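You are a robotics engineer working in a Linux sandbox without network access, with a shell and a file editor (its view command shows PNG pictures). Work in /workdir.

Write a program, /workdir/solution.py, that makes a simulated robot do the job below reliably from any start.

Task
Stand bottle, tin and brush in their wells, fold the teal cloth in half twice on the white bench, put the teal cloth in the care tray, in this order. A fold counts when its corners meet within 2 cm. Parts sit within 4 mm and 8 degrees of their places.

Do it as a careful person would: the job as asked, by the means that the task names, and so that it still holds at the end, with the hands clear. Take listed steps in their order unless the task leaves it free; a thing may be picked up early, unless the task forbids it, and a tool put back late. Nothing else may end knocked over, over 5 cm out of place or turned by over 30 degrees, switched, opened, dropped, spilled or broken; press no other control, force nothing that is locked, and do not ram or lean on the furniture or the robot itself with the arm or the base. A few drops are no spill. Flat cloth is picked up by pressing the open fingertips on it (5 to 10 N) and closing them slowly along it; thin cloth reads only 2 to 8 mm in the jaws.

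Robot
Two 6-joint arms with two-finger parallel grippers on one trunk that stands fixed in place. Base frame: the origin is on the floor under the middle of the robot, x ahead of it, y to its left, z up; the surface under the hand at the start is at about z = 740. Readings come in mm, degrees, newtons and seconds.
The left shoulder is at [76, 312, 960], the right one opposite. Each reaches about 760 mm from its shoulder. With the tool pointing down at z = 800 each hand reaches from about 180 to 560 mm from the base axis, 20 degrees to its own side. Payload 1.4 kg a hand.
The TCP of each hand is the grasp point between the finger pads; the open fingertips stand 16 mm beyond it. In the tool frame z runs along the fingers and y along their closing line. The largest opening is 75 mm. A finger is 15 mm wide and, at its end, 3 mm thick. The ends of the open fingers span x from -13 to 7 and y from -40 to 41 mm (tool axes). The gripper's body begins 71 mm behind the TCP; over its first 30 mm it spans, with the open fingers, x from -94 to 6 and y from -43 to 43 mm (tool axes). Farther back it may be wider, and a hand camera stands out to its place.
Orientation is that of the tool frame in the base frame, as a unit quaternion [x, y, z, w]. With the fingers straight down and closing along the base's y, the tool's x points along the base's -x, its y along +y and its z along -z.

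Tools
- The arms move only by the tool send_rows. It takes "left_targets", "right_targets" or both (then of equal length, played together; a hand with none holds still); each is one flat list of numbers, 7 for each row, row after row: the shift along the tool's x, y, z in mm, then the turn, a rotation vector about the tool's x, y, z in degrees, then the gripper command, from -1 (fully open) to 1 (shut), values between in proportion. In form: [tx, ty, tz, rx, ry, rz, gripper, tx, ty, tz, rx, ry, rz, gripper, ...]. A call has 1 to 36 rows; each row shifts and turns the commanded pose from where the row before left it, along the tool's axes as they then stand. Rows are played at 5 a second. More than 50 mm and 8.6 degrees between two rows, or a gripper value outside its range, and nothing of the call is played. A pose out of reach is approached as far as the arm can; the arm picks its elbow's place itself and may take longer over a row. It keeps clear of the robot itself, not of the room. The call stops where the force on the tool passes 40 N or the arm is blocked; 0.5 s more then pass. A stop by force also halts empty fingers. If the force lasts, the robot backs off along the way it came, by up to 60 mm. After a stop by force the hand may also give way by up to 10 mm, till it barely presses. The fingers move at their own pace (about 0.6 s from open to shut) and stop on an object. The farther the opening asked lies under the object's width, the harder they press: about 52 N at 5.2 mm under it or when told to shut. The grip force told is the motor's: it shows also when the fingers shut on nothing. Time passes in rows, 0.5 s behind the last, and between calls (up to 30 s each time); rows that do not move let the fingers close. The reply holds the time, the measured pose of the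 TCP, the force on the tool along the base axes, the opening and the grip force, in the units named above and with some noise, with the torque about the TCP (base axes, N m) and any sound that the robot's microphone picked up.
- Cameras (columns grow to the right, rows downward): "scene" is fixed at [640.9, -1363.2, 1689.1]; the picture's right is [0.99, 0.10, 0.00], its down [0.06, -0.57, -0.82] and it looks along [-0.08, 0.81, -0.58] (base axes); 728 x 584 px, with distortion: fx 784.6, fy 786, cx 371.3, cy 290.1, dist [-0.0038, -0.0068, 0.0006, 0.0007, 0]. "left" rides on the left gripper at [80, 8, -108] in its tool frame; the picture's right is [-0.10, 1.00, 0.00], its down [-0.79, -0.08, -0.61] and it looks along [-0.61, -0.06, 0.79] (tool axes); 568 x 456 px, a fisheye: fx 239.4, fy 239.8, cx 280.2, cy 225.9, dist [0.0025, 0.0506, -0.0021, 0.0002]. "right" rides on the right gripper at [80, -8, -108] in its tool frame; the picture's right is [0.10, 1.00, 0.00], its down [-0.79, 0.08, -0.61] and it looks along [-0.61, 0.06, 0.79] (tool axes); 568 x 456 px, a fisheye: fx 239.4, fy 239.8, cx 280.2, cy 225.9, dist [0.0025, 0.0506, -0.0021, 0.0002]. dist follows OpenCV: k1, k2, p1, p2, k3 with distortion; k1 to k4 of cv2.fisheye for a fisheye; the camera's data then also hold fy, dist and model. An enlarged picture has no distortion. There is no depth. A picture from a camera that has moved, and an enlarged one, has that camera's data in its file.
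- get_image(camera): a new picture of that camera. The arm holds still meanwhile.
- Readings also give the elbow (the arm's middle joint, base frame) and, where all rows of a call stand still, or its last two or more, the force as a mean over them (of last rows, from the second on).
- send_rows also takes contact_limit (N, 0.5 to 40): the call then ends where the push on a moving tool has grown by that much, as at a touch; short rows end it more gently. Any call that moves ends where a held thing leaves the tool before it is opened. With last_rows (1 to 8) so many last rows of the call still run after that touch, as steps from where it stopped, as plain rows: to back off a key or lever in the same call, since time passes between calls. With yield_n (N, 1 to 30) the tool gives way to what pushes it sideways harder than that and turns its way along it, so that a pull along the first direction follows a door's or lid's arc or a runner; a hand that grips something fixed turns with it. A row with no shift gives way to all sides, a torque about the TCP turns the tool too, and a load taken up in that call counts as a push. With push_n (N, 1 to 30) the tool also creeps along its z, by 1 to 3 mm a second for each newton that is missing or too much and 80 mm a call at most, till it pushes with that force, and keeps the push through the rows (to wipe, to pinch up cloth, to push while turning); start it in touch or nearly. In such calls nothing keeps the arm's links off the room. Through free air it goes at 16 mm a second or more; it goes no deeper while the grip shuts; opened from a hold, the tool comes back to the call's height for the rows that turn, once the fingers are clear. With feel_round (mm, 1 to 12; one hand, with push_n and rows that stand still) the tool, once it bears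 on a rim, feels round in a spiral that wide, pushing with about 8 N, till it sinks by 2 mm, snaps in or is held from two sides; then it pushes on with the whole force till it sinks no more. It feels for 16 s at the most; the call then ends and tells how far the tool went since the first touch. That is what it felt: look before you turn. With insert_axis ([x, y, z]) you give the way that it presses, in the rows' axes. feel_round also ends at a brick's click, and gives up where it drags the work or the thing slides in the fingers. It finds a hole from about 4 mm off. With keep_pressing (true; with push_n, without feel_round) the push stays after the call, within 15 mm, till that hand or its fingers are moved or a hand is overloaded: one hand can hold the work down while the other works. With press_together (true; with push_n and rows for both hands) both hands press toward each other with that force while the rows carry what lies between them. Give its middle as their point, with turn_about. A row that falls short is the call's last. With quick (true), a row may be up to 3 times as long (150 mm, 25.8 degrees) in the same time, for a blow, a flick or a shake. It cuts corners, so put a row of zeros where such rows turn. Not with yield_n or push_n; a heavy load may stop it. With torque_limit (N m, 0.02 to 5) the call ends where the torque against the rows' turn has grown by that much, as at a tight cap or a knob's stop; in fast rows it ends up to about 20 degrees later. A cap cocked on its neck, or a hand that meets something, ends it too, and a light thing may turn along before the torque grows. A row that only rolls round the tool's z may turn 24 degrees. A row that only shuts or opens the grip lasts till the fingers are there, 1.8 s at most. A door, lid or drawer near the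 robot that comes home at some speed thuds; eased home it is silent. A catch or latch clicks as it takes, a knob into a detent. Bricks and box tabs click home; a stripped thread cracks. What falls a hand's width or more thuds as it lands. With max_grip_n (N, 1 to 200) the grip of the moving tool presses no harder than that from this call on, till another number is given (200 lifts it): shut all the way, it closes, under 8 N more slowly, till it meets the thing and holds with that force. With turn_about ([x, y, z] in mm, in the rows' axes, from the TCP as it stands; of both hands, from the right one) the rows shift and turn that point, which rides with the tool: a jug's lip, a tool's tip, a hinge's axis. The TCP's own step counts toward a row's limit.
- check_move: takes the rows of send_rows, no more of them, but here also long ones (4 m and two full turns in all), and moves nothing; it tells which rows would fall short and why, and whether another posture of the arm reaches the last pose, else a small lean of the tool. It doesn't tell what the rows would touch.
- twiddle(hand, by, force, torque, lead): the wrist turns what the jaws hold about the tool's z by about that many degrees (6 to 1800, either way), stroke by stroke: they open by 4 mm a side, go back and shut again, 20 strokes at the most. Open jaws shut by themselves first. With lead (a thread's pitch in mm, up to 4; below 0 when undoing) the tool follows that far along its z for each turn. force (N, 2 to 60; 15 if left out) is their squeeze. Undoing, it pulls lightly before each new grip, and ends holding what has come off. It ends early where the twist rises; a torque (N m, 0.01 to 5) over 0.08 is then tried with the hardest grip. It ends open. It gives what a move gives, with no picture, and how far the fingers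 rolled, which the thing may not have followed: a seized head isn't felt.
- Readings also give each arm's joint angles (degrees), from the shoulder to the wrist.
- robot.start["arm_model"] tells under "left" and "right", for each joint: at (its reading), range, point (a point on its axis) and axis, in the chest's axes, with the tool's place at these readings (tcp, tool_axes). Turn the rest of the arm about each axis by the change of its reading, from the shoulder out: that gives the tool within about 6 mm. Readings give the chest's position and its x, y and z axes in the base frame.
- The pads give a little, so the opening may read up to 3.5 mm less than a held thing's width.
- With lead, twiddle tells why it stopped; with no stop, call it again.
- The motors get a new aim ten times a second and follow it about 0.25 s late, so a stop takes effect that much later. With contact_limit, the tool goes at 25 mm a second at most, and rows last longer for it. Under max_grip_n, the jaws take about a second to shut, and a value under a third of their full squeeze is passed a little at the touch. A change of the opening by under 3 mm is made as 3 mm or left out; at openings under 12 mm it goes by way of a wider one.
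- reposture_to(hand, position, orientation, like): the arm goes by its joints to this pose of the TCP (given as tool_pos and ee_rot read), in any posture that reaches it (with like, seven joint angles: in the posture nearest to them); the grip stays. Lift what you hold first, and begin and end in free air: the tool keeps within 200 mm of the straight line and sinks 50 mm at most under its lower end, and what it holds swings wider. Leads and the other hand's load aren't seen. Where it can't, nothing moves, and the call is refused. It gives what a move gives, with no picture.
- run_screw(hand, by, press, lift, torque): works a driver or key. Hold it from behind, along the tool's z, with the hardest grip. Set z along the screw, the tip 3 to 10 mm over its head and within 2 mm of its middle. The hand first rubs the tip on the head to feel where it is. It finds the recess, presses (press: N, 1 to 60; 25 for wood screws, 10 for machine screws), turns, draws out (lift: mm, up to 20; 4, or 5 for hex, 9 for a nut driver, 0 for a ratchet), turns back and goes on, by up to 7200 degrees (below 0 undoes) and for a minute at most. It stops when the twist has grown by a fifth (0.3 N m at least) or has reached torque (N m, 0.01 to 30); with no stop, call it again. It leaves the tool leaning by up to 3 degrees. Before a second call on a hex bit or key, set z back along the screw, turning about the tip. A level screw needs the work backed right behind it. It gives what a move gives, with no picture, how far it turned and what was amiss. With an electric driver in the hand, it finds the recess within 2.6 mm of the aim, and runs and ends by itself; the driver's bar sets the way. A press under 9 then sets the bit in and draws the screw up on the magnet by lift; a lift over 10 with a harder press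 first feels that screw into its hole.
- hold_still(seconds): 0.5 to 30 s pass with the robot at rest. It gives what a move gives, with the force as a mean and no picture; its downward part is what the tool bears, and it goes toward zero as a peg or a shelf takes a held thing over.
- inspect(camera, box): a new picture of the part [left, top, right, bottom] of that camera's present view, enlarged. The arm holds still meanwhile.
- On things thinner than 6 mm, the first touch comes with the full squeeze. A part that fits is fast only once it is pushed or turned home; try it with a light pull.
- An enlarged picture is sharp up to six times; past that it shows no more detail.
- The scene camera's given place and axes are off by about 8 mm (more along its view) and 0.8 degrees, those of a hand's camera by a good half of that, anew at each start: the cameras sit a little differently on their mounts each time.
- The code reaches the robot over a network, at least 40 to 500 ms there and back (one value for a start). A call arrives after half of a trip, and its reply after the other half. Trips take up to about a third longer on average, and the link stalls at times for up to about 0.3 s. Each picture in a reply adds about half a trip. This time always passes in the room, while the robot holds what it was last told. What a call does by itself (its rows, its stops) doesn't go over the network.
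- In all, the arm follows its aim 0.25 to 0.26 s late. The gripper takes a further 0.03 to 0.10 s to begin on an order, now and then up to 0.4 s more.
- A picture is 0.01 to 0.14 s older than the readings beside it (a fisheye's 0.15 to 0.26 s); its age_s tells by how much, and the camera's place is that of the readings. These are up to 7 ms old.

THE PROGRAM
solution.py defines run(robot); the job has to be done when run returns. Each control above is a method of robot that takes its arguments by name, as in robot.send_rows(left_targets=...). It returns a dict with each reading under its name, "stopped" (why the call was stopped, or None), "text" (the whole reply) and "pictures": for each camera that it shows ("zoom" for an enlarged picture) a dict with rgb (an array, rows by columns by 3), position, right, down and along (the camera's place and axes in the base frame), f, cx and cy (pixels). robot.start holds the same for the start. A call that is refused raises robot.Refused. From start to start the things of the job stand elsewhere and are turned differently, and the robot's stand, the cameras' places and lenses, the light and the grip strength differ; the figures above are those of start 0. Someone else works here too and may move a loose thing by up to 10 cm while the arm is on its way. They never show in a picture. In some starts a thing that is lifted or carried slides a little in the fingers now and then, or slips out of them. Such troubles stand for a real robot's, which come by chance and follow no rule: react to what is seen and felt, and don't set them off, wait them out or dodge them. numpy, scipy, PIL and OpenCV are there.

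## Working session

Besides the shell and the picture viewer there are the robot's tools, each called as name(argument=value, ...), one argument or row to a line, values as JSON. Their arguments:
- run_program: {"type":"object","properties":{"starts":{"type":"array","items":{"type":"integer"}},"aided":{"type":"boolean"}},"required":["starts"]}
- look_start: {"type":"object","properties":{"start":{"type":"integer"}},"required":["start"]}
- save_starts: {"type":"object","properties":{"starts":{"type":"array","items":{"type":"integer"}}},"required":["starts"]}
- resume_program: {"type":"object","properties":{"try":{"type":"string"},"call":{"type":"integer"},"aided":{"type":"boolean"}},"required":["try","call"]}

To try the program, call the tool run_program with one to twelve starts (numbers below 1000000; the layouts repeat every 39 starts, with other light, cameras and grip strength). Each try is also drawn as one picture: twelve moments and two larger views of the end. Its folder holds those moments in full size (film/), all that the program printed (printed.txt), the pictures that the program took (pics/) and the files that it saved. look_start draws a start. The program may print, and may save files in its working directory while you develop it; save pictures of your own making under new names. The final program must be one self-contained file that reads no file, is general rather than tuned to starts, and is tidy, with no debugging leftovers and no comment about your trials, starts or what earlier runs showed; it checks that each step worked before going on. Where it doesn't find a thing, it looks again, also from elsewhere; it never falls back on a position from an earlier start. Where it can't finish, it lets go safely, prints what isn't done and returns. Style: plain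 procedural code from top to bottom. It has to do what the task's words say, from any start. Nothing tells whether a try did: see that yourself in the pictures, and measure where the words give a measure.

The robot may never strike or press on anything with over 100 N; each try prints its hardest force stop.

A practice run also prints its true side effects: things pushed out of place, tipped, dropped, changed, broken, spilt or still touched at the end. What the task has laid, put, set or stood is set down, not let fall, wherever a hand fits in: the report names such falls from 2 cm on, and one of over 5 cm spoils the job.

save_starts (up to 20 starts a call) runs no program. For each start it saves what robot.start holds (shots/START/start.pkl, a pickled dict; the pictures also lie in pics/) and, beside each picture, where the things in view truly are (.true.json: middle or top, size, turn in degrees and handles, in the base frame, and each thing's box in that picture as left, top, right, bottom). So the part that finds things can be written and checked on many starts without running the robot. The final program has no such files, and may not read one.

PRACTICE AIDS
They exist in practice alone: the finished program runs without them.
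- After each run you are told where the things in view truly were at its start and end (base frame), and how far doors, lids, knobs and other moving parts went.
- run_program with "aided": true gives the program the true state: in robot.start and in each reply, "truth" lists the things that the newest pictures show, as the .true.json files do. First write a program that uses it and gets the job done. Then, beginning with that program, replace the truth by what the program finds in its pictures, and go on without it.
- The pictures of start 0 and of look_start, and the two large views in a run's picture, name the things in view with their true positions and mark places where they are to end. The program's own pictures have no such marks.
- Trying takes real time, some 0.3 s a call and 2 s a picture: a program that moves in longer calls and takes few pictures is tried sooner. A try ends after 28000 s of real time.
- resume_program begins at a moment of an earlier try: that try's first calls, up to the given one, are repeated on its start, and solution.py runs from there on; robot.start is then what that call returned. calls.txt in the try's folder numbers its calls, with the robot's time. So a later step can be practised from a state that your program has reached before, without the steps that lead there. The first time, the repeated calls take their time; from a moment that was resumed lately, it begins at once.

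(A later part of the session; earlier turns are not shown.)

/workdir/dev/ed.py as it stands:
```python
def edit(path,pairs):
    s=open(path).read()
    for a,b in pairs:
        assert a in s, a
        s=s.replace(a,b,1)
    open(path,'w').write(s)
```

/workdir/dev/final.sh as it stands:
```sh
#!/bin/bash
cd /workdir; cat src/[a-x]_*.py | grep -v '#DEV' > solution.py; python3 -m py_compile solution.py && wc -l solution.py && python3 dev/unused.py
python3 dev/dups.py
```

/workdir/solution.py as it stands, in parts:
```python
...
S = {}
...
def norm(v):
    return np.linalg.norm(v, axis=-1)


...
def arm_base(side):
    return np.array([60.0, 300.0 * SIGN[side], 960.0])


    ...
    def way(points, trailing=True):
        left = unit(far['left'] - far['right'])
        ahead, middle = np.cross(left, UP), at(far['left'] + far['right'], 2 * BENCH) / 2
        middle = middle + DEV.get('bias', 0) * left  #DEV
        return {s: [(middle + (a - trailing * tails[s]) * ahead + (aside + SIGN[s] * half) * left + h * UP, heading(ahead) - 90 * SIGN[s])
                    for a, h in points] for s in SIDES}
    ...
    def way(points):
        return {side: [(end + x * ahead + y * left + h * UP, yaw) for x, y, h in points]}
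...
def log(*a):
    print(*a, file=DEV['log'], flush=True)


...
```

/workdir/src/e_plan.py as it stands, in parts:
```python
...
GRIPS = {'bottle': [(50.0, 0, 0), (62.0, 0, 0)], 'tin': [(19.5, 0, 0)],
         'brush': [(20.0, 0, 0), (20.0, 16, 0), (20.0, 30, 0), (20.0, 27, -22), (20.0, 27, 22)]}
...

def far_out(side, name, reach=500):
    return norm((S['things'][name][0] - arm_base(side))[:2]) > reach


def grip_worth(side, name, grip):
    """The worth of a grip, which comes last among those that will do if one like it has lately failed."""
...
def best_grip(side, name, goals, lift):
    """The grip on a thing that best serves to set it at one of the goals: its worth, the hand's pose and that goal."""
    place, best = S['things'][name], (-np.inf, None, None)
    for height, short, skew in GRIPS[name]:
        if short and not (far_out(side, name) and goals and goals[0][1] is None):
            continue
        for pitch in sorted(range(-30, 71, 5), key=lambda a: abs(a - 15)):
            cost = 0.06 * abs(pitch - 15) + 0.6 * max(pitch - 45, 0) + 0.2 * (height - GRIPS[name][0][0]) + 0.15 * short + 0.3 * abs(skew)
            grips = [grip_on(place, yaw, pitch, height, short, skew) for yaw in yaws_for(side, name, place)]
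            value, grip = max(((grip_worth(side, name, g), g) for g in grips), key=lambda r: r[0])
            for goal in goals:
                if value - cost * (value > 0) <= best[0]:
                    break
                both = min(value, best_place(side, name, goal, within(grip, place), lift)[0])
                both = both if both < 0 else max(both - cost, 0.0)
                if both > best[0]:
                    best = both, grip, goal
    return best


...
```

```bash
cd /workdir; for n in 13 28; do echo == $n; awk '/shoved/{f=1} f' runs/108_start$n/log.txt | grep -v "picture" | cut -c1-200 | head -24 | tail -21; done; grep PLAN runs/108_start20/log.txt
```

```text
== 13
PLAN brush left 0.0 [750.7 122.4 740.6] [384.5 -15.8 741.5]
  #211 t242.8 l n1 p[299.1 407.7 998.2] d[ 2.5 -1.6 -1.3] dR[ 0.1  0.1 -0.3] F[1.6 0.3 1. ] w74.7 g0.0  
  #212 t247.2 l n18 p[679.1 120.4 917.1] d[-1.7  1.2  2.1] dR[-0.   0.6 -0.3] F[-11.5   4.   -1.6] w74.7 g0.0  
  #213 t248.0 l n1 p[679.9 120.6 917.4] d[-0.4  1.   1.8] dR[-0.   0.2 -0.2] F[-3.8  1.3 -0.1] w74.7 g0.1  
  FIT free brush [0.82] foot [747.1 124.8 743.3] tilt [ 0.6 -0.5]  true [766.0, 128.0, 758.0] tilt 0 err [-18.7  -3.3   3.3]
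  #216 t249.8 l n4 p[677.3 122.6 806.5] d[ 0.1 -0.2  3.4] dR[-0.4 -0.3  0.4] F[ 2.5 -1.6  1. ] w74.7 g0.1  
  #217 t250.6 l n1 p[677.2 122.8 806.4] d[-0.1  0.1  2.3] dR[-0.2 -0.2  0.3] F[ 0.3 -0.3  0. ] w74.7 g0.1  
  FIT free brush [0.88] foot [746.3 125.5 741.6] tilt [ 0.2 -0.6]  true [766.0, 128.0, 758.0] tilt 0 err [-19.6  -2.7   1.6]
  #220 t252.3 l n3 p[701.7 120.2 780.5] d[ 0.  -0.4 -0.9] dR[-0.  -0.2  0.1] F[-10.8   4.    3.2] w74.7 g0.0  
  #221 t255.5 l n13 p[712.5 118.4 776.5] d[ 0.4 -1.3 -0.6] dR[ 0.  -0.2  0. ] F[-3.8  1.1  0.2] w74.7 g0.1  
  FIT free brush [0.9] foot [749.  125.6 741.3] tilt [-0.2 -0.2]  true [766.0, 128.0, 758.0] tilt 0 err [-17.1  -2.4   1.3]
  #223 t258.3 l n10 p[716.1 119.  776.4] d[ 1.4 -1.4  0.2] dR[-0.1 -0.1 -0. ] F[-4.1  2.   0.6] w74.7 g0.1  
  #224 t259.8 l n1 p[716.4 118.9 776.7] d[ 1.7 -1.5  0.5] dR[-0.1 -0.1 -0. ] F[0.3 0.1 0.8] w30.3 g51.4  
  #225 t261.0 l n3 p[714.3 119.5 780.7] d[ -2.2   0.5 -15.7] dR[ 0.2  1.1 -0.1] F[10.7 -4.  -3.7] w30.3 g52.3  
  #226 t262.1 l n2 p[712.6 119.2 795.2] d[ -3.8   0.2 -16.9] dR[ 0.4  1.4 -0. ] F[ 0.6  0.  -1.8] w30.3 g51.3  
  FIT held brush [0.91, 0.91] foot [756.4 114.4 762.7] tilt [-5.3 -0.4] change [10.9  0.4  3.6] [ 0.7 -6.4 -0. ] true [769.0, 119.0, 774.0] tilt 2 err [-14.3  -4.7   6.6]
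  #228 t264.2 l n5 p[672.7 112.4 799.3] d[ -2.2   5.2 -14.1] dR[0.5 1.4 0.7] F[-4.1  1.3 -0.8] w30.3 g51.6  
  #229 t265.8 l n5 p[588.3  85.3 799.8] d[ -3.5   1.4 -13.5] dR[0.6 1.5 0.6] F[ 6.4 -1.3 -3.3] w30.3 g51.5  
  #230 t267.2 l n4 p[511.2  62.8 805. ] d[ 2.3  2.5 -8.3] dR[0.5 0.8 0.8] F[ 6.5 -1.9 -4.4] w30.3 g51.1  
  #231 t268.7 l n4 p[425.8  39.2 808.2] d[-0.1  2.2 -7.7] dR[0.5 0.5 0.5] F[-0.1  0.3 -5. ] w30.3 g51.2  
  #232 t269.9 l n3 p[384.8  27.1 806.9] d[ 0.4  1.9 -9. ] dR[0.6 0.8 0.4] F[ 1.5 -1.2 -1.2] w30.3 g51.8  
== 28
PLAN brush left 2.327471615506214 [777.1 185.3 740.5] [406.9 -14.8 741.5]
  #195 t259.4 l n1 p[320.9 297.2 998.8] d[ 0.7 -2.  -0.9] dR[-0.2  0.1 -0. ] F[ 1.3 -0.5  0.2] w74.9 g0.0  
  #196 t263.4 l n16 p[728.9 235.5 915.9] d[-0.2  3.   1. ] dR[ 0.  -0.1  0.3] F[9.3 0.2 1.6] w74.9 g0.1  
  #197 t264.4 l n1 p[728.5 234.8 915.3] d[-0.5  1.4  0.1] dR[0.1 0.  0.2] F[-1.8 -0.9  0.2] w74.9 g0.1  
  FIT free brush [0.99] foot [775.4 190.9 740.1] tilt [-0.2 -0.9]  true [750.0, 187.0, 758.0] tilt 0 err [25.4  3.6  0.1]
  #200 t266.6 l n4 p[726.9 236.5 806.2] d[-0.4 -1.2  2.4] dR[ 0.  -0.  -0.2] F[0.5 0.9 2. ] w74.9 g0.1  
  #201 t267.6 l n1 p[726.9 236.8 806.6] d[-0.3 -0.5  2. ] dR[ 0.1 -0.1 -0.1] F[ 0.4 -0.9  0.3] w74.9 g0.0  
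  FIT free brush [0.98] foot [773.2 192.1 738.7] tilt [-0.1 -0.6]  true [750.0, 187.0, 758.0] tilt 0 err [23.2  4.9 -1.3]
  #204 t271.9 l n15 p[744.7 227.  782.6] d[0.2 1.7 2.2] dR[-0.2 -0.6 -0.2] F[-3.6 -0.3  0.1] w74.9 g0.0  
  #205 t275.4 l n14 p[752.1 218.8 773.7] d[0.1 1.4 1.7] dR[-0.1 -0.6 -0.1] F[-4.9  1.3  0.6] w74.9 g0.1  
  FIT free brush [0.99] foot [774.4 187.5 738.3] tilt [ 0.2 -0.3]  true [750.0, 187.0, 758.0] tilt 0 err [24.5  0.4 -1.7]
  #207 t278.5 l n10 p[754.9 213.8 772.7] d[1.2 0.4 1.1] dR[ 0.  -0.3  0.1] F[-4.7  0.8  0.9] w74.9 g0.3  
  #208 t280.0 l n1 p[754.3 214.1 769.5] d[ 0.6  0.7 -2.1] dR[ 0.  -0.1  0.2] F[ 2.3  0.6 -0.8] w30.0 g58.1  
  #209 t281.6 l n4 p[751.5 215.  786.8] d[ -2.5   0.8 -11.3] dR[-0.1  1.1  0.1] F[-5.9  0.8 -1.6] w30.0 g57.9  
  #210 t282.7 l n2 p[751.3 215.1 795.5] d[ -2.7   0.9 -11.7] dR[0.  1.  0.1] F[ 7.3 -1.2 -1. ] w30.0 g57.9  
  FIT held brush [0.44, 0.98] foot [788.4 190.8 763.6] tilt [ 1.2 -0.7] change [-11.6  -1.9   3.3] [-0.6  0.  -0.2] true [764.0, 187.0, 782.0] tilt 2 err [24.7  3.6 -0.4]
  #213 t285.6 l n6 p[707.2 195.2 798.1] d[-3.1  4.  -9.6] dR[0.  1.4 0.9] F[ 7.  -0.3 -1.3] w30.0 g58.1  
  #214 t287.6 l n6 p[619.3 148.7 798.8] d[-3.8  3.4 -8.9] dR[0.4 1.2 0.8] F[ 6.8  0.4 -2.5] w30.0 g57.7  
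  #215 t289.7 l n6 p[535.  101.8 801.3] d[-0.9  2.5 -6.4] dR[0.4 1.1 0.6] F[ 7.5 -0.4 -4.1] w30.0 g57.7  
  #216 t291.6 l n6 p[448.3  56.1 799.6] d[-0.4  2.8 -5.5] dR[0.6 1.2 0.8] F[ 6.5 -1.4 -3.1] w30.0 g57.9  
  #217 t293.1 l n4 p[404.7  32.1 799. ] d[-0.3  1.7 -6.1] dR[0.6 0.8 0.7] F[ 1.7 -0.7 -1.5] w30.0 g58.1  
PLAN bottle left 11.478844459850787 [780.9 254.5 740.1] [426.4 -17.7 741.5]
PLAN bottle right 25.083695737095454 [428.6 -17.9 741.5] [ 610.5 -181.4  744. ]
```

```bash
cd /workdir && python3 - <<'EOF'
import sys; sys.path.insert(0,'dev'); from ed import edit
edit('src/e_plan.py',[
("""def far_out(side, name, reach=500):
    return norm((S['things'][name][0] - arm_base(side))[:2]) > reach


""",""),
("""    for height, short, skew in GRIPS[name]:
        if short and not (far_out(side, name) and goals and goals[0][1] is None):
            continue
""","""
    # A grip off the middle only serves to fetch a thing from far out to a free place.
    fetching = norm((place[0] - arm_base(side))[:2]) > 500 and all(goal[1] is None for goal in goals)
    for height, short, skew in [way for way in GRIPS[name] if fetching or not way[1]]:
"""),
])
EOF
dev/final.sh && cp solution.py dev/final_v6.py && grep -n "def best_grip" -A24 solution.py; grep -c "log(" solution.py; awk 'length>150' solution.py | wc -l
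```

```text
2268 solution.py
longest 161
{'errors': 9, 'last': 4, 'sightings': 6, 'tips': 3, 'things': 24, 'seated': 4, 'missed': 3, 'aim': 22, 'grip': 10, 'scene_error': 2, 'scene_view': 5, 'tray': 31, 'corners': 26, 'outline': 3, 'clouds': 3, 'cloth_view': 3, 'work': 3, 'to do': 5}
duplicates: []
1063:def best_grip(side, name, goals, lift):
1064-    """The grip on a thing that best serves to set it at one of the goals: its worth, the hand's pose and that goal."""
1065-    place, best = S['things'][name], (-np.inf, None, None)
1066-
1067-    # A grip off the middle only serves to fetch a thing from far out to a free place.
1068-    fetching = norm((place[0] - arm_base(side))[:2]) > 500 and all(goal[1] is None for goal in goals)
1069-    for height, short, skew in [way for way in GRIPS[name] if fetching or not way[1]]:
1070-        for pitch in sorted(range(-30, 71, 5), key=lambda a: abs(a - 15)):
1071-            cost = 0.06 * abs(pitch - 15) + 0.6 * max(pitch - 45, 0) + 0.2 * (height - GRIPS[name][0][0]) + 0.15 * short + 0.3 * abs(skew)
1072-            grips = [grip_on(place, yaw, pitch, height, short, skew) for yaw in yaws_for(side, name, place)]
1073-            value, grip = max(((grip_worth(side, name, g), g) for g in grips), key=lambda r: r[0])
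1074-            for goal in goals:
1075-                if value - cost * (value > 0) <= best[0]:
1076-                    break
1077-                both = min(value, best_place(side, name, goal, within(grip, place), lift)[0])
1078-                both = both if both < 0 else max(both - cost, 0.0)
1079-                if both > best[0]:
1080-                    best = both, grip, goal
1081-    return best
1082-
1083-
1084-def handover_spots():
1085-    """Places well inside the cloth that lie about as near to one arm as to the other."""
1086-    outline = S['corners'][:, :2].astype(np.float32)
1087-    grid = [p for p in level_grid(S['corners'].mean(0), (180, 180), 15.0).reshape(-1, 3)
2
2
```

```bash
cd /workdir && grep -n "log(" solution.py; awk 'length>145 {print FILENAME":"FNR": "length": "$0}' src/[a-x]_*.py | grep -v '#DEV'
```

```text
1375:    light = np.log(cv2.GaussianBlur(colours(cam).mean(2), (0, 0), 0.8) + 0.03)
1826:    light = np.log(cv2.GaussianBlur(sample(colours(cam)[..., 1], uv), (0, 0), 1.0) + 0.02)
src/d_survey.py:210: 147:         x = least_squares(lambda x: np.r_[cloth_misfit(x), np.sum((project(moved(tray_cam['told'], x), in_tray(x[6:], local)) - hits) * n, 1) / 2],
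src/e_plan.py:227: 161:     shapes = [(rise, bow, late) for rise in (0, 20, 40, 70, 110) for bow in (0, -50, 50, -100, 100, -150, 150) for late in ((5, 3, 1, 0) if rise == 0 else (0,))]
src/f_cloth.py:195: 148:     poses = {s: reach_to(s, p + inward * (opening / 2 - 4), yaw, tilt * np.sign(along(yaw + 90) @ inward)) for s, (p, inward, yaw) in edges.items()}
src/f_cloth.py:433: 151:         way = [corner + a * inward - b * left + h * UP for a, b, h in ((163 - 4 * low, 120, low), (89 - 2 * low, 65, low), (25, 20, 27), (15, -5, 33))]
```

```bash
cd /workdir && python3 - <<'EOF'
import sys; sys.path.insert(0,'dev'); from ed import edit
edit('src/e_plan.py',[
("for bow in (0, -50, 50, -100, 100, -150, 150) for late in","for bow in (0, -50, 50, -100, 100, -150, 150)\n              for late in"),
])
EOF
dev/final.sh && cp solution.py dev/final_v6.py
```

```text
2269 solution.py
longest 151
{'errors': 9, 'last': 4, 'sightings': 6, 'tips': 3, 'things': 24, 'seated': 4, 'missed': 3, 'aim': 22, 'grip': 10, 'scene_error': 2, 'scene_view': 5, 'tray': 31, 'corners': 26, 'outline': 3, 'clouds': 3, 'cloth_view': 3, 'work': 3, 'to do': 5}
duplicates: []
```

run_program(
  starts=[3047,3048,3049,3050,3051,3052,3053,3054,3055,3056,3057,3058],
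)

```text
start 3047: the program ran to its end; ended at 487 s after 382 calls; force stops 0; side effects: none; picture: runs/109_start3047/film.png
truly, at the start (base frame, mm): polish bottle middle [652.0, 180.0, 797.0], turned -18.0 degrees; wax tin middle [407.0, 175.0, 756.0], turned 32.0 degrees; upholstery brush middle [372.0, 318.0, 758.0], turned -107.0 degrees; teal cloth middle [554.0, -48.0, 741.0], its own corners [[378.0, 130.0, 741.0], [379.0, -213.0, 741.0], [721.0, -219.0, 741.0], [720.0, 124.0, 741.0]], 100% lying open; white bench top [645.0, -65.0, 740.0], turned -90.0 degrees; care tray top [461.0, -375.0, 744.0], turned -90.0 degrees; care tray middle [495.0, -375.0, 752.0], turned -90.0 degrees
truly, at the end (base frame, mm): polish bottle middle [604.0, -294.0, 801.0], turned -80.0 degrees; wax tin middle [603.0, -351.0, 760.0], turned 32.0 degrees; upholstery brush middle [605.0, -435.0, 762.0], turned 90.0 degrees; teal cloth middle [448.0, -379.0, 750.0], its own corners [[533.0, -301.0, 746.0], [521.0, -294.0, 748.0], [523.0, -299.0, 754.0], [530.0, -298.0, 745.0]], 27% lying open; white bench top [645.0, -65.0, 740.0], turned -90.0 degrees; care tray top [460.0, -375.0, 744.0], turned -90.0 degrees
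The job is done.

start 3048: the program ran to its end; ended at 529 s after 406 calls; force stops 0; side effects: none; picture: runs/109_start3048/film.png
truly, at the start (base frame, mm): polish bottle middle [560.0, 334.0, 797.0], turned 121.0 degrees; wax tin middle [678.0, 179.0, 756.0], turned 28.0 degrees; upholstery brush middle [380.0, 351.0, 758.0], turned -85.0 degrees; teal cloth middle [455.0, 5.0, 741.0], its own corners [[260.0, 161.0, 741.0], [301.0, -180.0, 741.0], [641.0, -145.0, 741.0], [600.0, 196.0, 741.0]], 100% lying open; white bench top [595.0, -15.0, 740.0], turned -90.0 degrees; care tray top [411.0, -325.0, 744.0], turned -90.0 degrees; care tray middle [445.0, -325.0, 752.0], turned -90.0 degrees
truly, at the end (base frame, mm): polish bottle middle [556.0, -244.0, 801.0], turned 35.0 degrees; wax tin middle [555.0, -302.0, 760.0], turned 17.0 degrees; upholstery brush middle [554.0, -384.0, 762.0], turned -90.0 degrees; teal cloth middle [398.0, -333.0, 750.0], its own corners [[483.0, -256.0, 746.0], [478.0, -252.0, 746.0], [478.0, -256.0, 750.0], [477.0, -254.0, 745.0]], 25% lying open; white bench top [595.0, -15.0, 740.0], turned -90.0 degrees; care tray top [411.0, -325.0, 744.0], turned -90.0 degrees; care tray middle [445.0, -325.0, 752.0], turned -90.0 degrees
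The brush has slipped out of the fingers.
The job is done.

start 3049: the program ran to its end; ended at 483 s after 392 calls; force stops 0; side effects: none; picture: runs/109_start3049/film.png
truly, at the start (base frame, mm): polish bottle middle [505.0, 324.0, 797.0], turned -9.0 degrees; wax tin middle [633.0, 413.0, 756.0], turned -57.0 degrees; upholstery brush middle [387.0, 293.0, 758.0], turned -1.0 degrees; teal cloth middle [507.0, 35.0, 741.0], its own corners [[310.0, 190.0, 741.0], [355.0, -151.0, 741.0], [694.0, -114.0, 741.0], [650.0, 227.0, 741.0]], 100% lying open; white bench top [645.0, 35.0, 740.0], turned -90.0 degrees; care tray top [461.0, -275.0, 744.0], turned -90.0 degrees; care tray middle [495.0, -275.0, 752.0], turned -90.0 degrees
truly, at the end (base frame, mm): polish bottle middle [606.0, -194.0, 801.0], turned -88.0 degrees; wax tin middle [606.0, -252.0, 760.0], turned -83.0 degrees; upholstery brush middle [606.0, -336.0, 762.0], turned 90.0 degrees; teal cloth middle [452.0, -274.0, 750.0], its own corners [[533.0, -193.0, 746.0], [526.0, -190.0, 747.0], [531.0, -195.0, 753.0], [531.0, -191.0, 745.0]], 26% lying open; white bench top [645.0, 35.0, 740.0], turned -90.0 degrees; care tray top [461.0, -275.0, 744.0], turned -90.0 degrees; care tray middle [495.0, -275.0, 752.0], turned -90.0 degrees
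The job is done.

start 3050: the program ran to its end; ended at 536 s after 385 calls; force stops 0; side effects: none; picture: runs/109_start3050/film.png
truly, at the start (base frame, mm): polish bottle middle [304.0, 398.0, 797.0], turned 72.0 degrees; wax tin middle [495.0, 343.0, 756.0], turned 25.0 degrees; upholstery brush middle [343.0, 289.0, 758.0], turned -155.0 degrees; teal cloth middle [438.0, 48.0, 741.0], its own corners [[240.0, 200.0, 741.0], [288.0, -140.0, 741.0], [627.0, -98.0, 741.0], [579.0, 242.0, 741.0]], 100% lying open; white bench top [545.0, 35.0, 740.0], turned -90.0 degrees; care tray top [361.0, -275.0, 744.0], turned -90.0 degrees; care tray middle [395.0, -275.0, 752.0], turned -90.0 degrees
truly, at the end (base frame, mm): polish bottle middle [505.0, -194.0, 801.0], turned -24.0 degrees; wax tin middle [505.0, -253.0, 760.0], turned 15.0 degrees; upholstery brush middle [505.0, -333.0, 762.0], turned -90.0 degrees; teal cloth middle [354.0, -285.0, 750.0], its own corners [[438.0, -206.0, 746.0], [433.0, -202.0, 747.0], [433.0, -208.0, 750.0], [430.0, -204.0, 745.0]], 26% lying open; white bench top [545.0, 35.0, 740.0], turned -90.0 degrees; care tray top [361.0, -275.0, 744.0], turned -90.0 degrees; care tray middle [395.0, -275.0, 752.0], turned -90.0 degrees
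The job is done.

start 3051: the program ran to its end; ended at 452 s after 380 calls; force stops 0; side effects: none; picture: runs/109_start3051/film.png
truly, at the start (base frame, mm): polish bottle middle [583.0, 402.0, 797.0], turned 16.0 degrees; wax tin middle [348.0, 379.0, 756.0], turned -12.0 degrees; upholstery brush middle [430.0, 552.0, 758.0], turned 23.0 degrees; teal cloth middle [472.0, 139.0, 741.0], its own corners [[297.0, 318.0, 741.0], [297.0, -25.0, 741.0], [638.0, -33.0, 741.0], [639.0, 311.0, 741.0]], 100% lying open; white bench top [595.0, 135.0, 740.0], turned -90.0 degrees; care tray top [411.0, -175.0, 744.0], turned -90.0 degrees; care tray middle [445.0, -175.0, 752.0], turned -90.0 degrees
truly, at the end (base frame, mm): polish bottle middle [555.0, -93.0, 801.0], turned -52.0 degrees; wax tin middle [556.0, -152.0, 760.0], turned -30.0 degrees; upholstery brush middle [556.0, -234.0, 762.0], turned 90.0 degrees; teal cloth middle [409.0, -177.0, 749.0], its own corners [[496.0, -98.0, 747.0], [498.0, -98.0, 748.0], [491.0, -104.0, 753.0], [481.0, -95.0, 745.0]], 27% lying open; white bench top [595.0, 135.0, 740.0], turned -90.0 degrees; care tray top [411.0, -175.0, 744.0], turned -90.0 degrees; care tray middle [445.0, -175.0, 752.0], turned -90.0 degrees
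The job is done.

start 3052: the program ran to its end; ended at 518 s after 386 calls; force stops 0; side effects: none; picture: runs/109_start3052/film.png
truly, at the start (base frame, mm): polish bottle middle [465.0, 337.0, 797.0], turned 134.0 degrees; wax tin middle [303.0, 282.0, 756.0], turned 48.0 degrees; upholstery brush middle [343.0, 429.0, 758.0], turned 73.0 degrees; teal cloth middle [490.0, 41.0, 741.0], its own corners [[318.0, 223.0, 741.0], [312.0, -121.0, 741.0], [654.0, -133.0, 741.0], [659.0, 210.0, 741.0]], 100% lying open; white bench top [595.0, 35.0, 740.0], turned -90.0 degrees; care tray top [411.0, -275.0, 744.0], turned -90.0 degrees; care tray middle [445.0, -275.0, 752.0], turned -90.0 degrees
truly, at the end (base frame, mm): polish bottle middle [555.0, -195.0, 801.0], turned 59.0 degrees; wax tin middle [556.0, -253.0, 760.0], turned 31.0 degrees; upholstery brush middle [554.0, -333.0, 762.0], turned -90.0 degrees; teal cloth middle [406.0, -283.0, 750.0], its own corners [[490.0, -203.0, 746.0], [481.0, -199.0, 747.0], [482.0, -204.0, 749.0], [486.0, -200.0, 745.0]], 25% lying open; white bench top [595.0, 35.0, 740.0], turned -90.0 degrees; care tray top [411.0, -275.0, 744.0], turned -90.0 degrees; care tray middle [445.0, -275.0, 752.0], turned -90.0 degrees
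The job is done.

start 3053: the program ran to its end; ended at 493 s after 392 calls; force stops 0; side effects: none; picture: runs/109_start3053/film.png
truly, at the start (base frame, mm): polish bottle middle [714.0, 231.0, 797.0], turned 45.0 degrees; wax tin middle [586.0, 246.0, 756.0], turned 82.0 degrees; upholstery brush middle [379.0, 310.0, 758.0], turned -104.0 degrees; teal cloth middle [559.0, 2.0, 741.0], its own corners [[351.0, 141.0, 741.0], [422.0, -195.0, 741.0], [757.0, -132.0, 741.0], [687.0, 204.0, 741.0]], 100% lying open; white bench top [645.0, -15.0, 740.0], turned -90.0 degrees; care tray top [461.0, -325.0, 744.0], turned -90.0 degrees; care tray middle [495.0, -325.0, 752.0], turned -90.0 degrees
truly, at the end (base frame, mm): polish bottle middle [604.0, -244.0, 801.0], turned -28.0 degrees; wax tin middle [604.0, -302.0, 760.0], turned 71.0 degrees; upholstery brush middle [603.0, -386.0, 762.0], turned 90.0 degrees; teal cloth middle [449.0, -321.0, 750.0], its own corners [[539.0, -245.0, 746.0], [530.0, -239.0, 747.0], [531.0, -249.0, 755.0], [529.0, -244.0, 745.0]], 26% lying open; white bench top [645.0, -15.0, 740.0], turned -90.0 degrees; care tray top [461.0, -325.0, 744.0], turned -90.0 degrees; care tray middle [495.0, -325.0, 752.0], turned -90.0 degrees
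The job is done.

start 3054: the program ran to its end; ended at 707 s after 424 calls; force stops 0; side effects: none; picture: runs/109_start3054/film.png
truly, at the start (base frame, mm): polish bottle middle [594.0, 247.0, 797.0], turned 59.0 degrees; wax tin middle [290.0, 280.0, 756.0], turned -3.0 degrees; upholstery brush middle [503.0, 270.0, 758.0], turned -4.0 degrees; teal cloth middle [472.0, -47.0, 741.0], its own corners [[282.0, 116.0, 741.0], [311.0, -226.0, 741.0], [652.0, -204.0, 741.0], [623.0, 138.0, 741.0]], 100% lying open; white bench top [545.0, -65.0, 740.0], turned -90.0 degrees; care tray top [361.0, -375.0, 744.0], turned -90.0 degrees; care tray middle [395.0, -375.0, 752.0], turned -90.0 degrees
truly, at the end (base frame, mm): polish bottle middle [504.0, -293.0, 801.0], turned -25.0 degrees; wax tin middle [504.0, -351.0, 760.0], turned -17.0 degrees; upholstery brush middle [505.0, -434.0, 762.0], turned -90.0 degrees; teal cloth middle [348.0, -374.0, 749.0], its own corners [[433.0, -294.0, 746.0], [426.0, -290.0, 747.0], [429.0, -297.0, 750.0], [427.0, -293.0, 745.0]], 26% lying open; white bench top [545.0, -65.0, 740.0], turned -90.0 degrees; care tray top [361.0, -375.0, 744.0], turned -90.0 degrees; care tray middle [395.0, -375.0, 752.0], turned -90.0 degrees
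The job is done.

start 3055: the program ran to its end; ended at 589 s after 379 calls; force stops 1, the hardest at 40 N; side effects: none; picture: runs/109_start3055/film.png
truly, at the start (base frame, mm): polish bottle middle [408.0, 389.0, 797.0], turned 58.0 degrees; wax tin middle [569.0, 365.0, 756.0], turned 34.0 degrees; upholstery brush middle [701.0, 131.0, 758.0], turned 0.0 degrees; teal cloth middle [433.0, -13.0, 741.0], its own corners [[236.0, 141.0, 741.0], [281.0, -200.0, 741.0], [621.0, -161.0, 741.0], [575.0, 180.0, 741.0]], 100% lying open; white bench top [545.0, -15.0, 740.0], turned -90.0 degrees; care tray top [361.0, -325.0, 744.0], turned -90.0 degrees; care tray middle [395.0, -325.0, 752.0], turned -90.0 degrees
truly, at the end (base frame, mm): polish bottle middle [504.0, -244.0, 801.0], turned -36.0 degrees; wax tin middle [507.0, -302.0, 760.0], turned 10.0 degrees; upholstery brush middle [505.0, -384.0, 762.0], turned -90.0 degrees; teal cloth middle [347.0, -331.0, 750.0], its own corners [[430.0, -252.0, 746.0], [424.0, -248.0, 747.0], [424.0, -252.0, 752.0], [423.0, -250.0, 745.0]], 26% lying open; white bench top [545.0, -15.0, 740.0], turned -90.0 degrees; care tray top [361.0, -325.0, 744.0], turned -90.0 degrees; care tray middle [395.0, -325.0, 752.0], turned -90.0 degrees
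The job is done.

start 3056: the program ran to its end; ended at 438 s after 347 calls; force stops 0; side effects: none; picture: runs/109_start3056/film.png
truly, at the start (base frame, mm): polish bottle middle [334.0, 268.0, 797.0], turned 72.0 degrees; wax tin middle [545.0, 179.0, 756.0], turned -86.0 degrees; upholstery brush middle [483.0, 282.0, 758.0], turned -94.0 degrees; teal cloth middle [472.0, -52.0, 741.0], its own corners [[301.0, 130.0, 741.0], [293.0, -213.0, 741.0], [635.0, -227.0, 741.0], [642.0, 116.0, 741.0]], 100% lying open; white bench top [545.0, -65.0, 740.0], turned -90.0 degrees; care tray top [361.0, -375.0, 744.0], turned -90.0 degrees; care tray middle [395.0, -375.0, 752.0], turned -90.0 degrees
truly, at the end (base frame, mm): polish bottle middle [504.0, -294.0, 801.0], turned -6.0 degrees; wax tin middle [505.0, -352.0, 760.0], turned -75.0 degrees; upholstery brush middle [506.0, -434.0, 762.0], turned 90.0 degrees; teal cloth middle [348.0, -389.0, 751.0], its own corners [[431.0, -309.0, 746.0], [424.0, -303.0, 748.0], [426.0, -310.0, 756.0], [423.0, -306.0, 745.0]], 26% lying open; white bench top [545.0, -65.0, 740.0], turned -90.0 degrees; care tray top [361.0, -375.0, 744.0], turned -90.0 degrees; care tray middle [395.0, -375.0, 752.0], turned -90.0 degrees
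The job is done.

start 3057: the program ran to its end; ended at 510 s after 387 calls; force stops 0; side effects: none; picture: runs/109_start3057/film.png
truly, at the start (base frame, mm): polish bottle middle [416.0, 365.0, 797.0], turned 44.0 degrees; wax tin middle [424.0, 284.0, 756.0], turned 13.0 degrees; upholstery brush middle [314.0, 306.0, 758.0], turned -136.0 degrees; teal cloth middle [483.0, -12.0, 741.0], its own corners [[295.0, 153.0, 741.0], [321.0, -189.0, 741.0], [662.0, -171.0, 741.0], [636.0, 172.0, 741.0]], 100% lying open; white bench top [545.0, -15.0, 740.0], turned -90.0 degrees; care tray top [361.0, -325.0, 744.0], turned -90.0 degrees; care tray middle [395.0, -325.0, 752.0], turned -90.0 degrees
truly, at the end (base frame, mm): polish bottle middle [504.0, -244.0, 801.0], turned -49.0 degrees; wax tin middle [506.0, -301.0, 760.0], turned 4.0 degrees; upholstery brush middle [503.0, -383.0, 762.0], turned -90.0 degrees; teal cloth middle [350.0, -331.0, 750.0], its own corners [[431.0, -248.0, 746.0], [428.0, -247.0, 747.0], [426.0, -251.0, 752.0], [424.0, -247.0, 745.0]], 26% lying open; white bench top [545.0, -15.0, 740.0], turned -90.0 degrees; care tray top [361.0, -325.0, 744.0], turned -90.0 degrees; care tray middle [395.0, -325.0, 752.0], turned -90.0 degrees
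The job is done.

start 3058: the program ran to its end; ended at 433 s after 396 calls; force stops 0; side effects: none; picture: runs/109_start3058/film.png
truly, at the start (base frame, mm): polish bottle middle [586.0, 256.0, 797.0], turned 77.0 degrees; wax tin middle [649.0, 351.0, 756.0], turned -86.0 degrees; upholstery brush middle [385.0, 261.0, 758.0], turned -122.0 degrees; teal cloth middle [405.0, -8.0, 741.0], its own corners [[222.0, 163.0, 741.0], [237.0, -180.0, 741.0], [579.0, -172.0, 741.0], [564.0, 171.0, 741.0]], 100% lying open; white bench top [545.0, -15.0, 740.0], turned -90.0 degrees; care tray top [361.0, -325.0, 744.0], turned -90.0 degrees; care tray middle [395.0, -325.0, 752.0], turned -90.0 degrees
truly, at the end (base frame, mm): polish bottle middle [504.0, -243.0, 801.0], turned 2.0 degrees; wax tin middle [505.0, -302.0, 760.0], turned -99.0 degrees; upholstery brush middle [505.0, -384.0, 762.0], turned 90.0 degrees; teal cloth middle [354.0, -326.0, 749.0], its own corners [[447.0, -253.0, 745.0], [440.0, -248.0, 747.0], [440.0, -257.0, 750.0], [438.0, -250.0, 745.0]], 27% lying open; white bench top [545.0, -15.0, 740.0], turned -90.0 degrees; care tray top [361.0, -325.0, 744.0], turned -90.0 degrees; care tray middle [395.0, -325.0, 752.0], turned -90.0 degrees
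The brush has slipped out of the fingers.
The job is done.
```

```bash
cd /workdir && cmp solution.py dev/final_v6.py && echo same && wc solution.py && python -m py_compile solution.py && ls runs | grep '^109' && cat dev/check.py && ls runs/109_start3055 && grep -n -i -E "open\(|pickle|truth|imwrite|save|start [0-9]|trial" solution.py | head -20
```

```text
same
  2269  14899 106113 solution.py
109_start3047
109_start3048
109_start3049
109_start3050
109_start3051
109_start3052
109_start3053
109_start3054
109_start3055
109_start3056
109_start3057
109_start3058
import numpy as np
W=np.array([[110,81.5],[110,23.5],[110,-58.5]])
def check(R):
    for k,(b,t,r,tr,c) in R.items():
        o=np.linalg.norm(np.array([b,t,r])-tr-W,axis=1); c=np.array(c,float); D=np.linalg.norm(c[:,None]-c[None],axis=2)
        print(k,'parts',o.round(1),'corners max',D.max().round(1),'pair',np.unravel_index(D.argmax(),D.shape)[0],np.unravel_index(D.argmax(),D.shape)[1],'OK' if o.max()<=4 and D.max()<=20 else 'FAIL')
calls.txt
film
film.png
pics
printed.txt
solution.py
```

```bash
cd /workdir && for d in runs/109_*; do echo "== $d"; cat $d/printed.txt | tail -12; done; grep -n -i -E "stop" runs/109_start3055/calls.txt | head
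```

```text
== runs/109_start3047
The job is done.
== runs/109_start3048
The brush has slipped out of the fingers.
The job is done.
== runs/109_start3049
The job is done.
== runs/109_start3050
The job is done.
== runs/109_start3051
The job is done.
== runs/109_start3052
The job is done.
== runs/109_start3053
The job is done.
== runs/109_start3054
The job is done.
== runs/109_start3055
The job is done.
== runs/109_start3056
The job is done.
== runs/109_start3057
The job is done.
== runs/109_start3058
The brush has slipped out of the fingers.
The job is done.
```

View /workdir/runs/109_start3051/film.png

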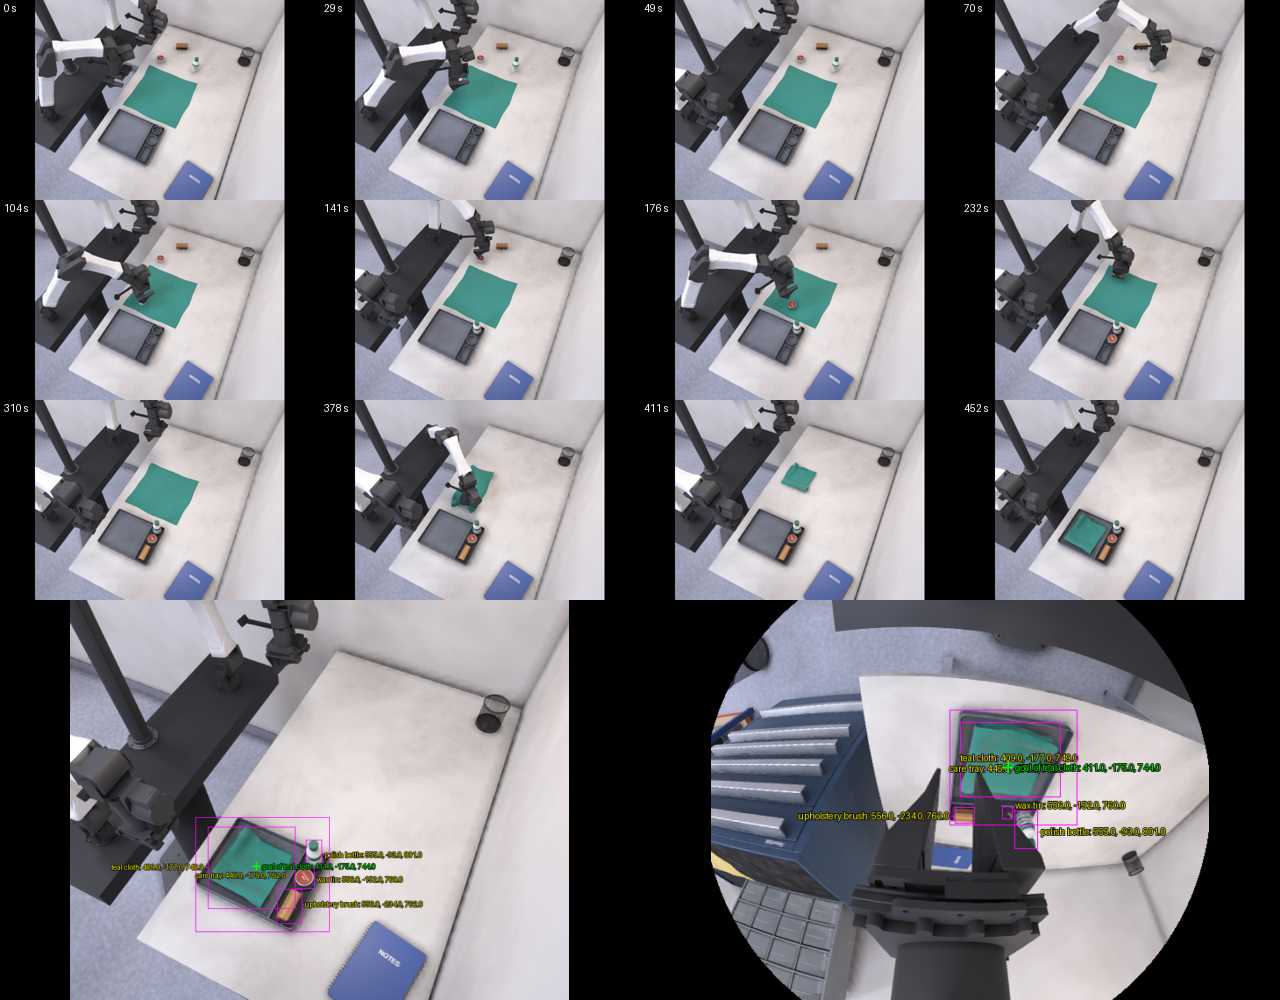

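View /workdir/runs/109_start3058/film.png

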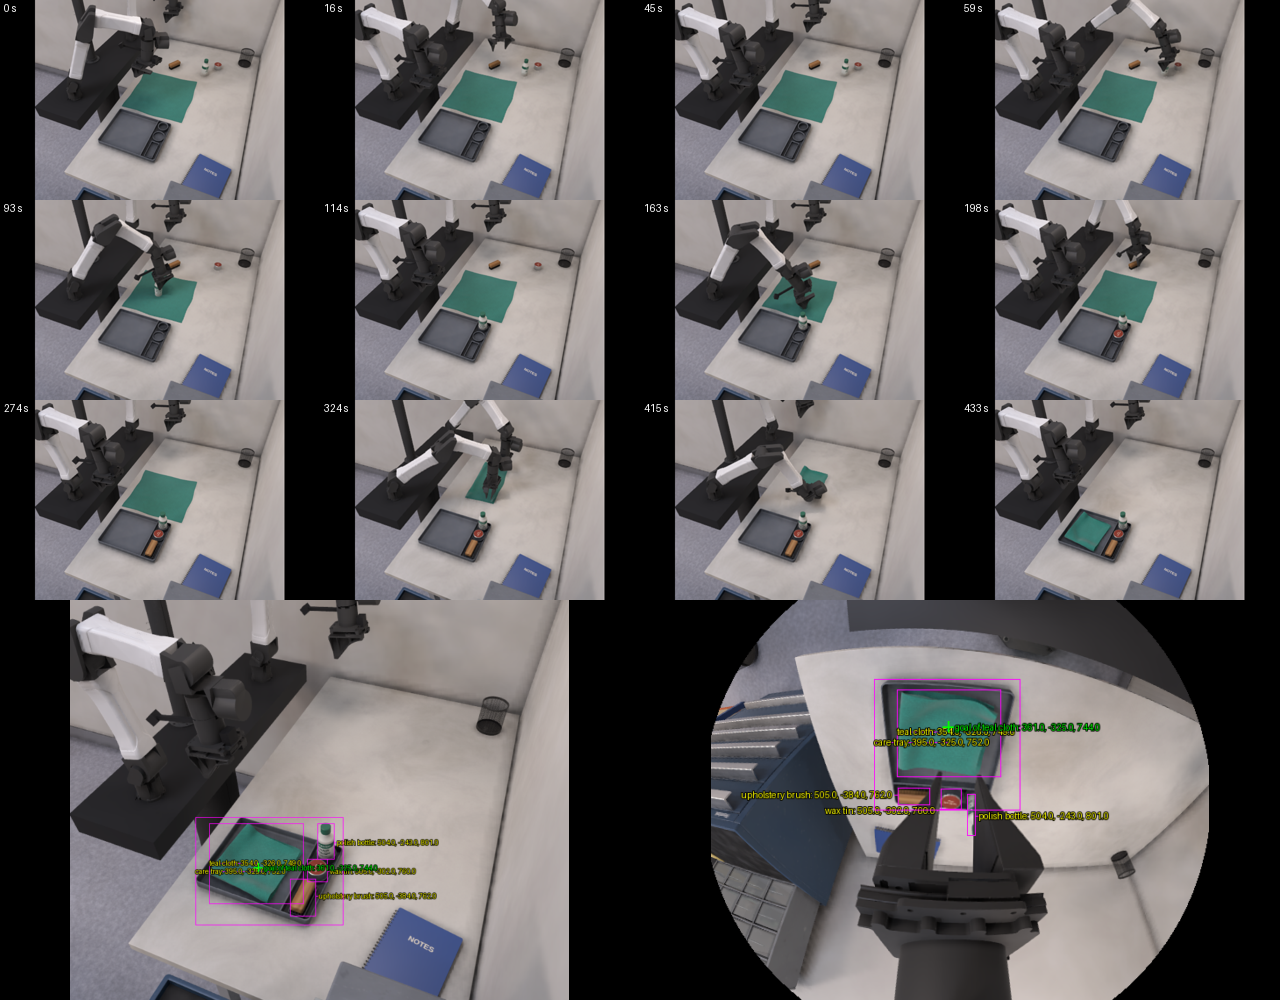

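```bash
cd /workdir && head -5 runs/109_start3055/calls.txt | cut -c1-250; wc -l runs/109_start3055/calls.txt; cmp solution.py runs/109_start3055/solution.py && echo "same as run"; grep -n "#" solution.py | head -40
```

```text
1 0.2 s get_image
2 4.5 s send_rows
3 4.8 s get_image
4 5.4 s inspect
5 6.9 s inspect
379 runs/109_start3055/calls.txt
same as run
20:# ---------------------------------------------------------------- geometry and arms
100:# The errors of an arm: shift of its base (3), offsets of its joints (6), sag of its wrist (1),
101:# shift and turn of its camera on the mount (6). ERROR_SPREAD is what to expect of each.
130:# Outermost points of fingers, gripper body and camera in the tool frame.
158:# ---------------------------------------------------------------- moving
329:# ---------------------------------------------------------------- cameras and edges
504:# ---------------------------------------------------------------- the cloth and the tray in pictures
511:# For each well: its middle along and across the tray, its rim's height over the bench, its outer half sizes and corner radius.
721:# ---------------------------------------------------------------- fitting the errors of the arms
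893:# ---------------------------------------------------------------- planning round the things on the bench
895:# Each thing as upright blocks with round corners: half length, half width, corner radius, bottom and top.
898:# How each thing may be gripped: the height of the fingertips, how far they stop short of its middle, and how askew they come.
1037:        # A tin that was taken up lying on its side may be set on its rim, from where it settles.
1067:    # A grip off the middle only serves to fetch a thing from far out to a free place.
1163:# ---------------------------------------------------------------- bottle, tin, brush and their wells in pictures
1196:# The parts of each thing that stand out: their points, what rises toward their inside, and up to which height their outline shows.
1202:# The share of the brush's length and width that the ends of its bristles take up.
1236:# The patches of colour on and round each thing: points, normals, colour, and the share of them that has it.
1390:    # Little shows of the brush's well, so the long walls round it count less.
1411:# ---------------------------------------------------------------- standing the things in their wells
1413:# How far a thing may be from where it is thought to be: on a level top, anyhow, and in the fingers.
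1418:# How far toward the camera's side of its well each thing is aimed.
1629:    # Fingers that open against the tray's walls would drag it along, so they rise till they open freely.
1687:        # The brush has play in its well, and would skid off the middle if it were pressed home.
1737:# ---------------------------------------------------------------- measuring the cloth
1794:    # A corner that stands up looks farther out than it is; there the sides' crossing is taken.
1840:# ---------------------------------------------------------------- handling the cloth
2054:    # The pinched corners trail the fingers by a tail, which is the shorter the more cloth lies spread ahead of them.
2070:    # The fingers stroke the tails out and press the creases of the pinch flat.
2107:    # The hand's camera tells where the left end has been drawn to.
2116:    # A quick, steep landing keeps the loose corners spread; it is aimed short and low by what the arm trails.
2124:    # A stroke along the edge runs out what the inner layers have humped up under the corner.
2231:# ---------------------------------------------------------------- the job
```

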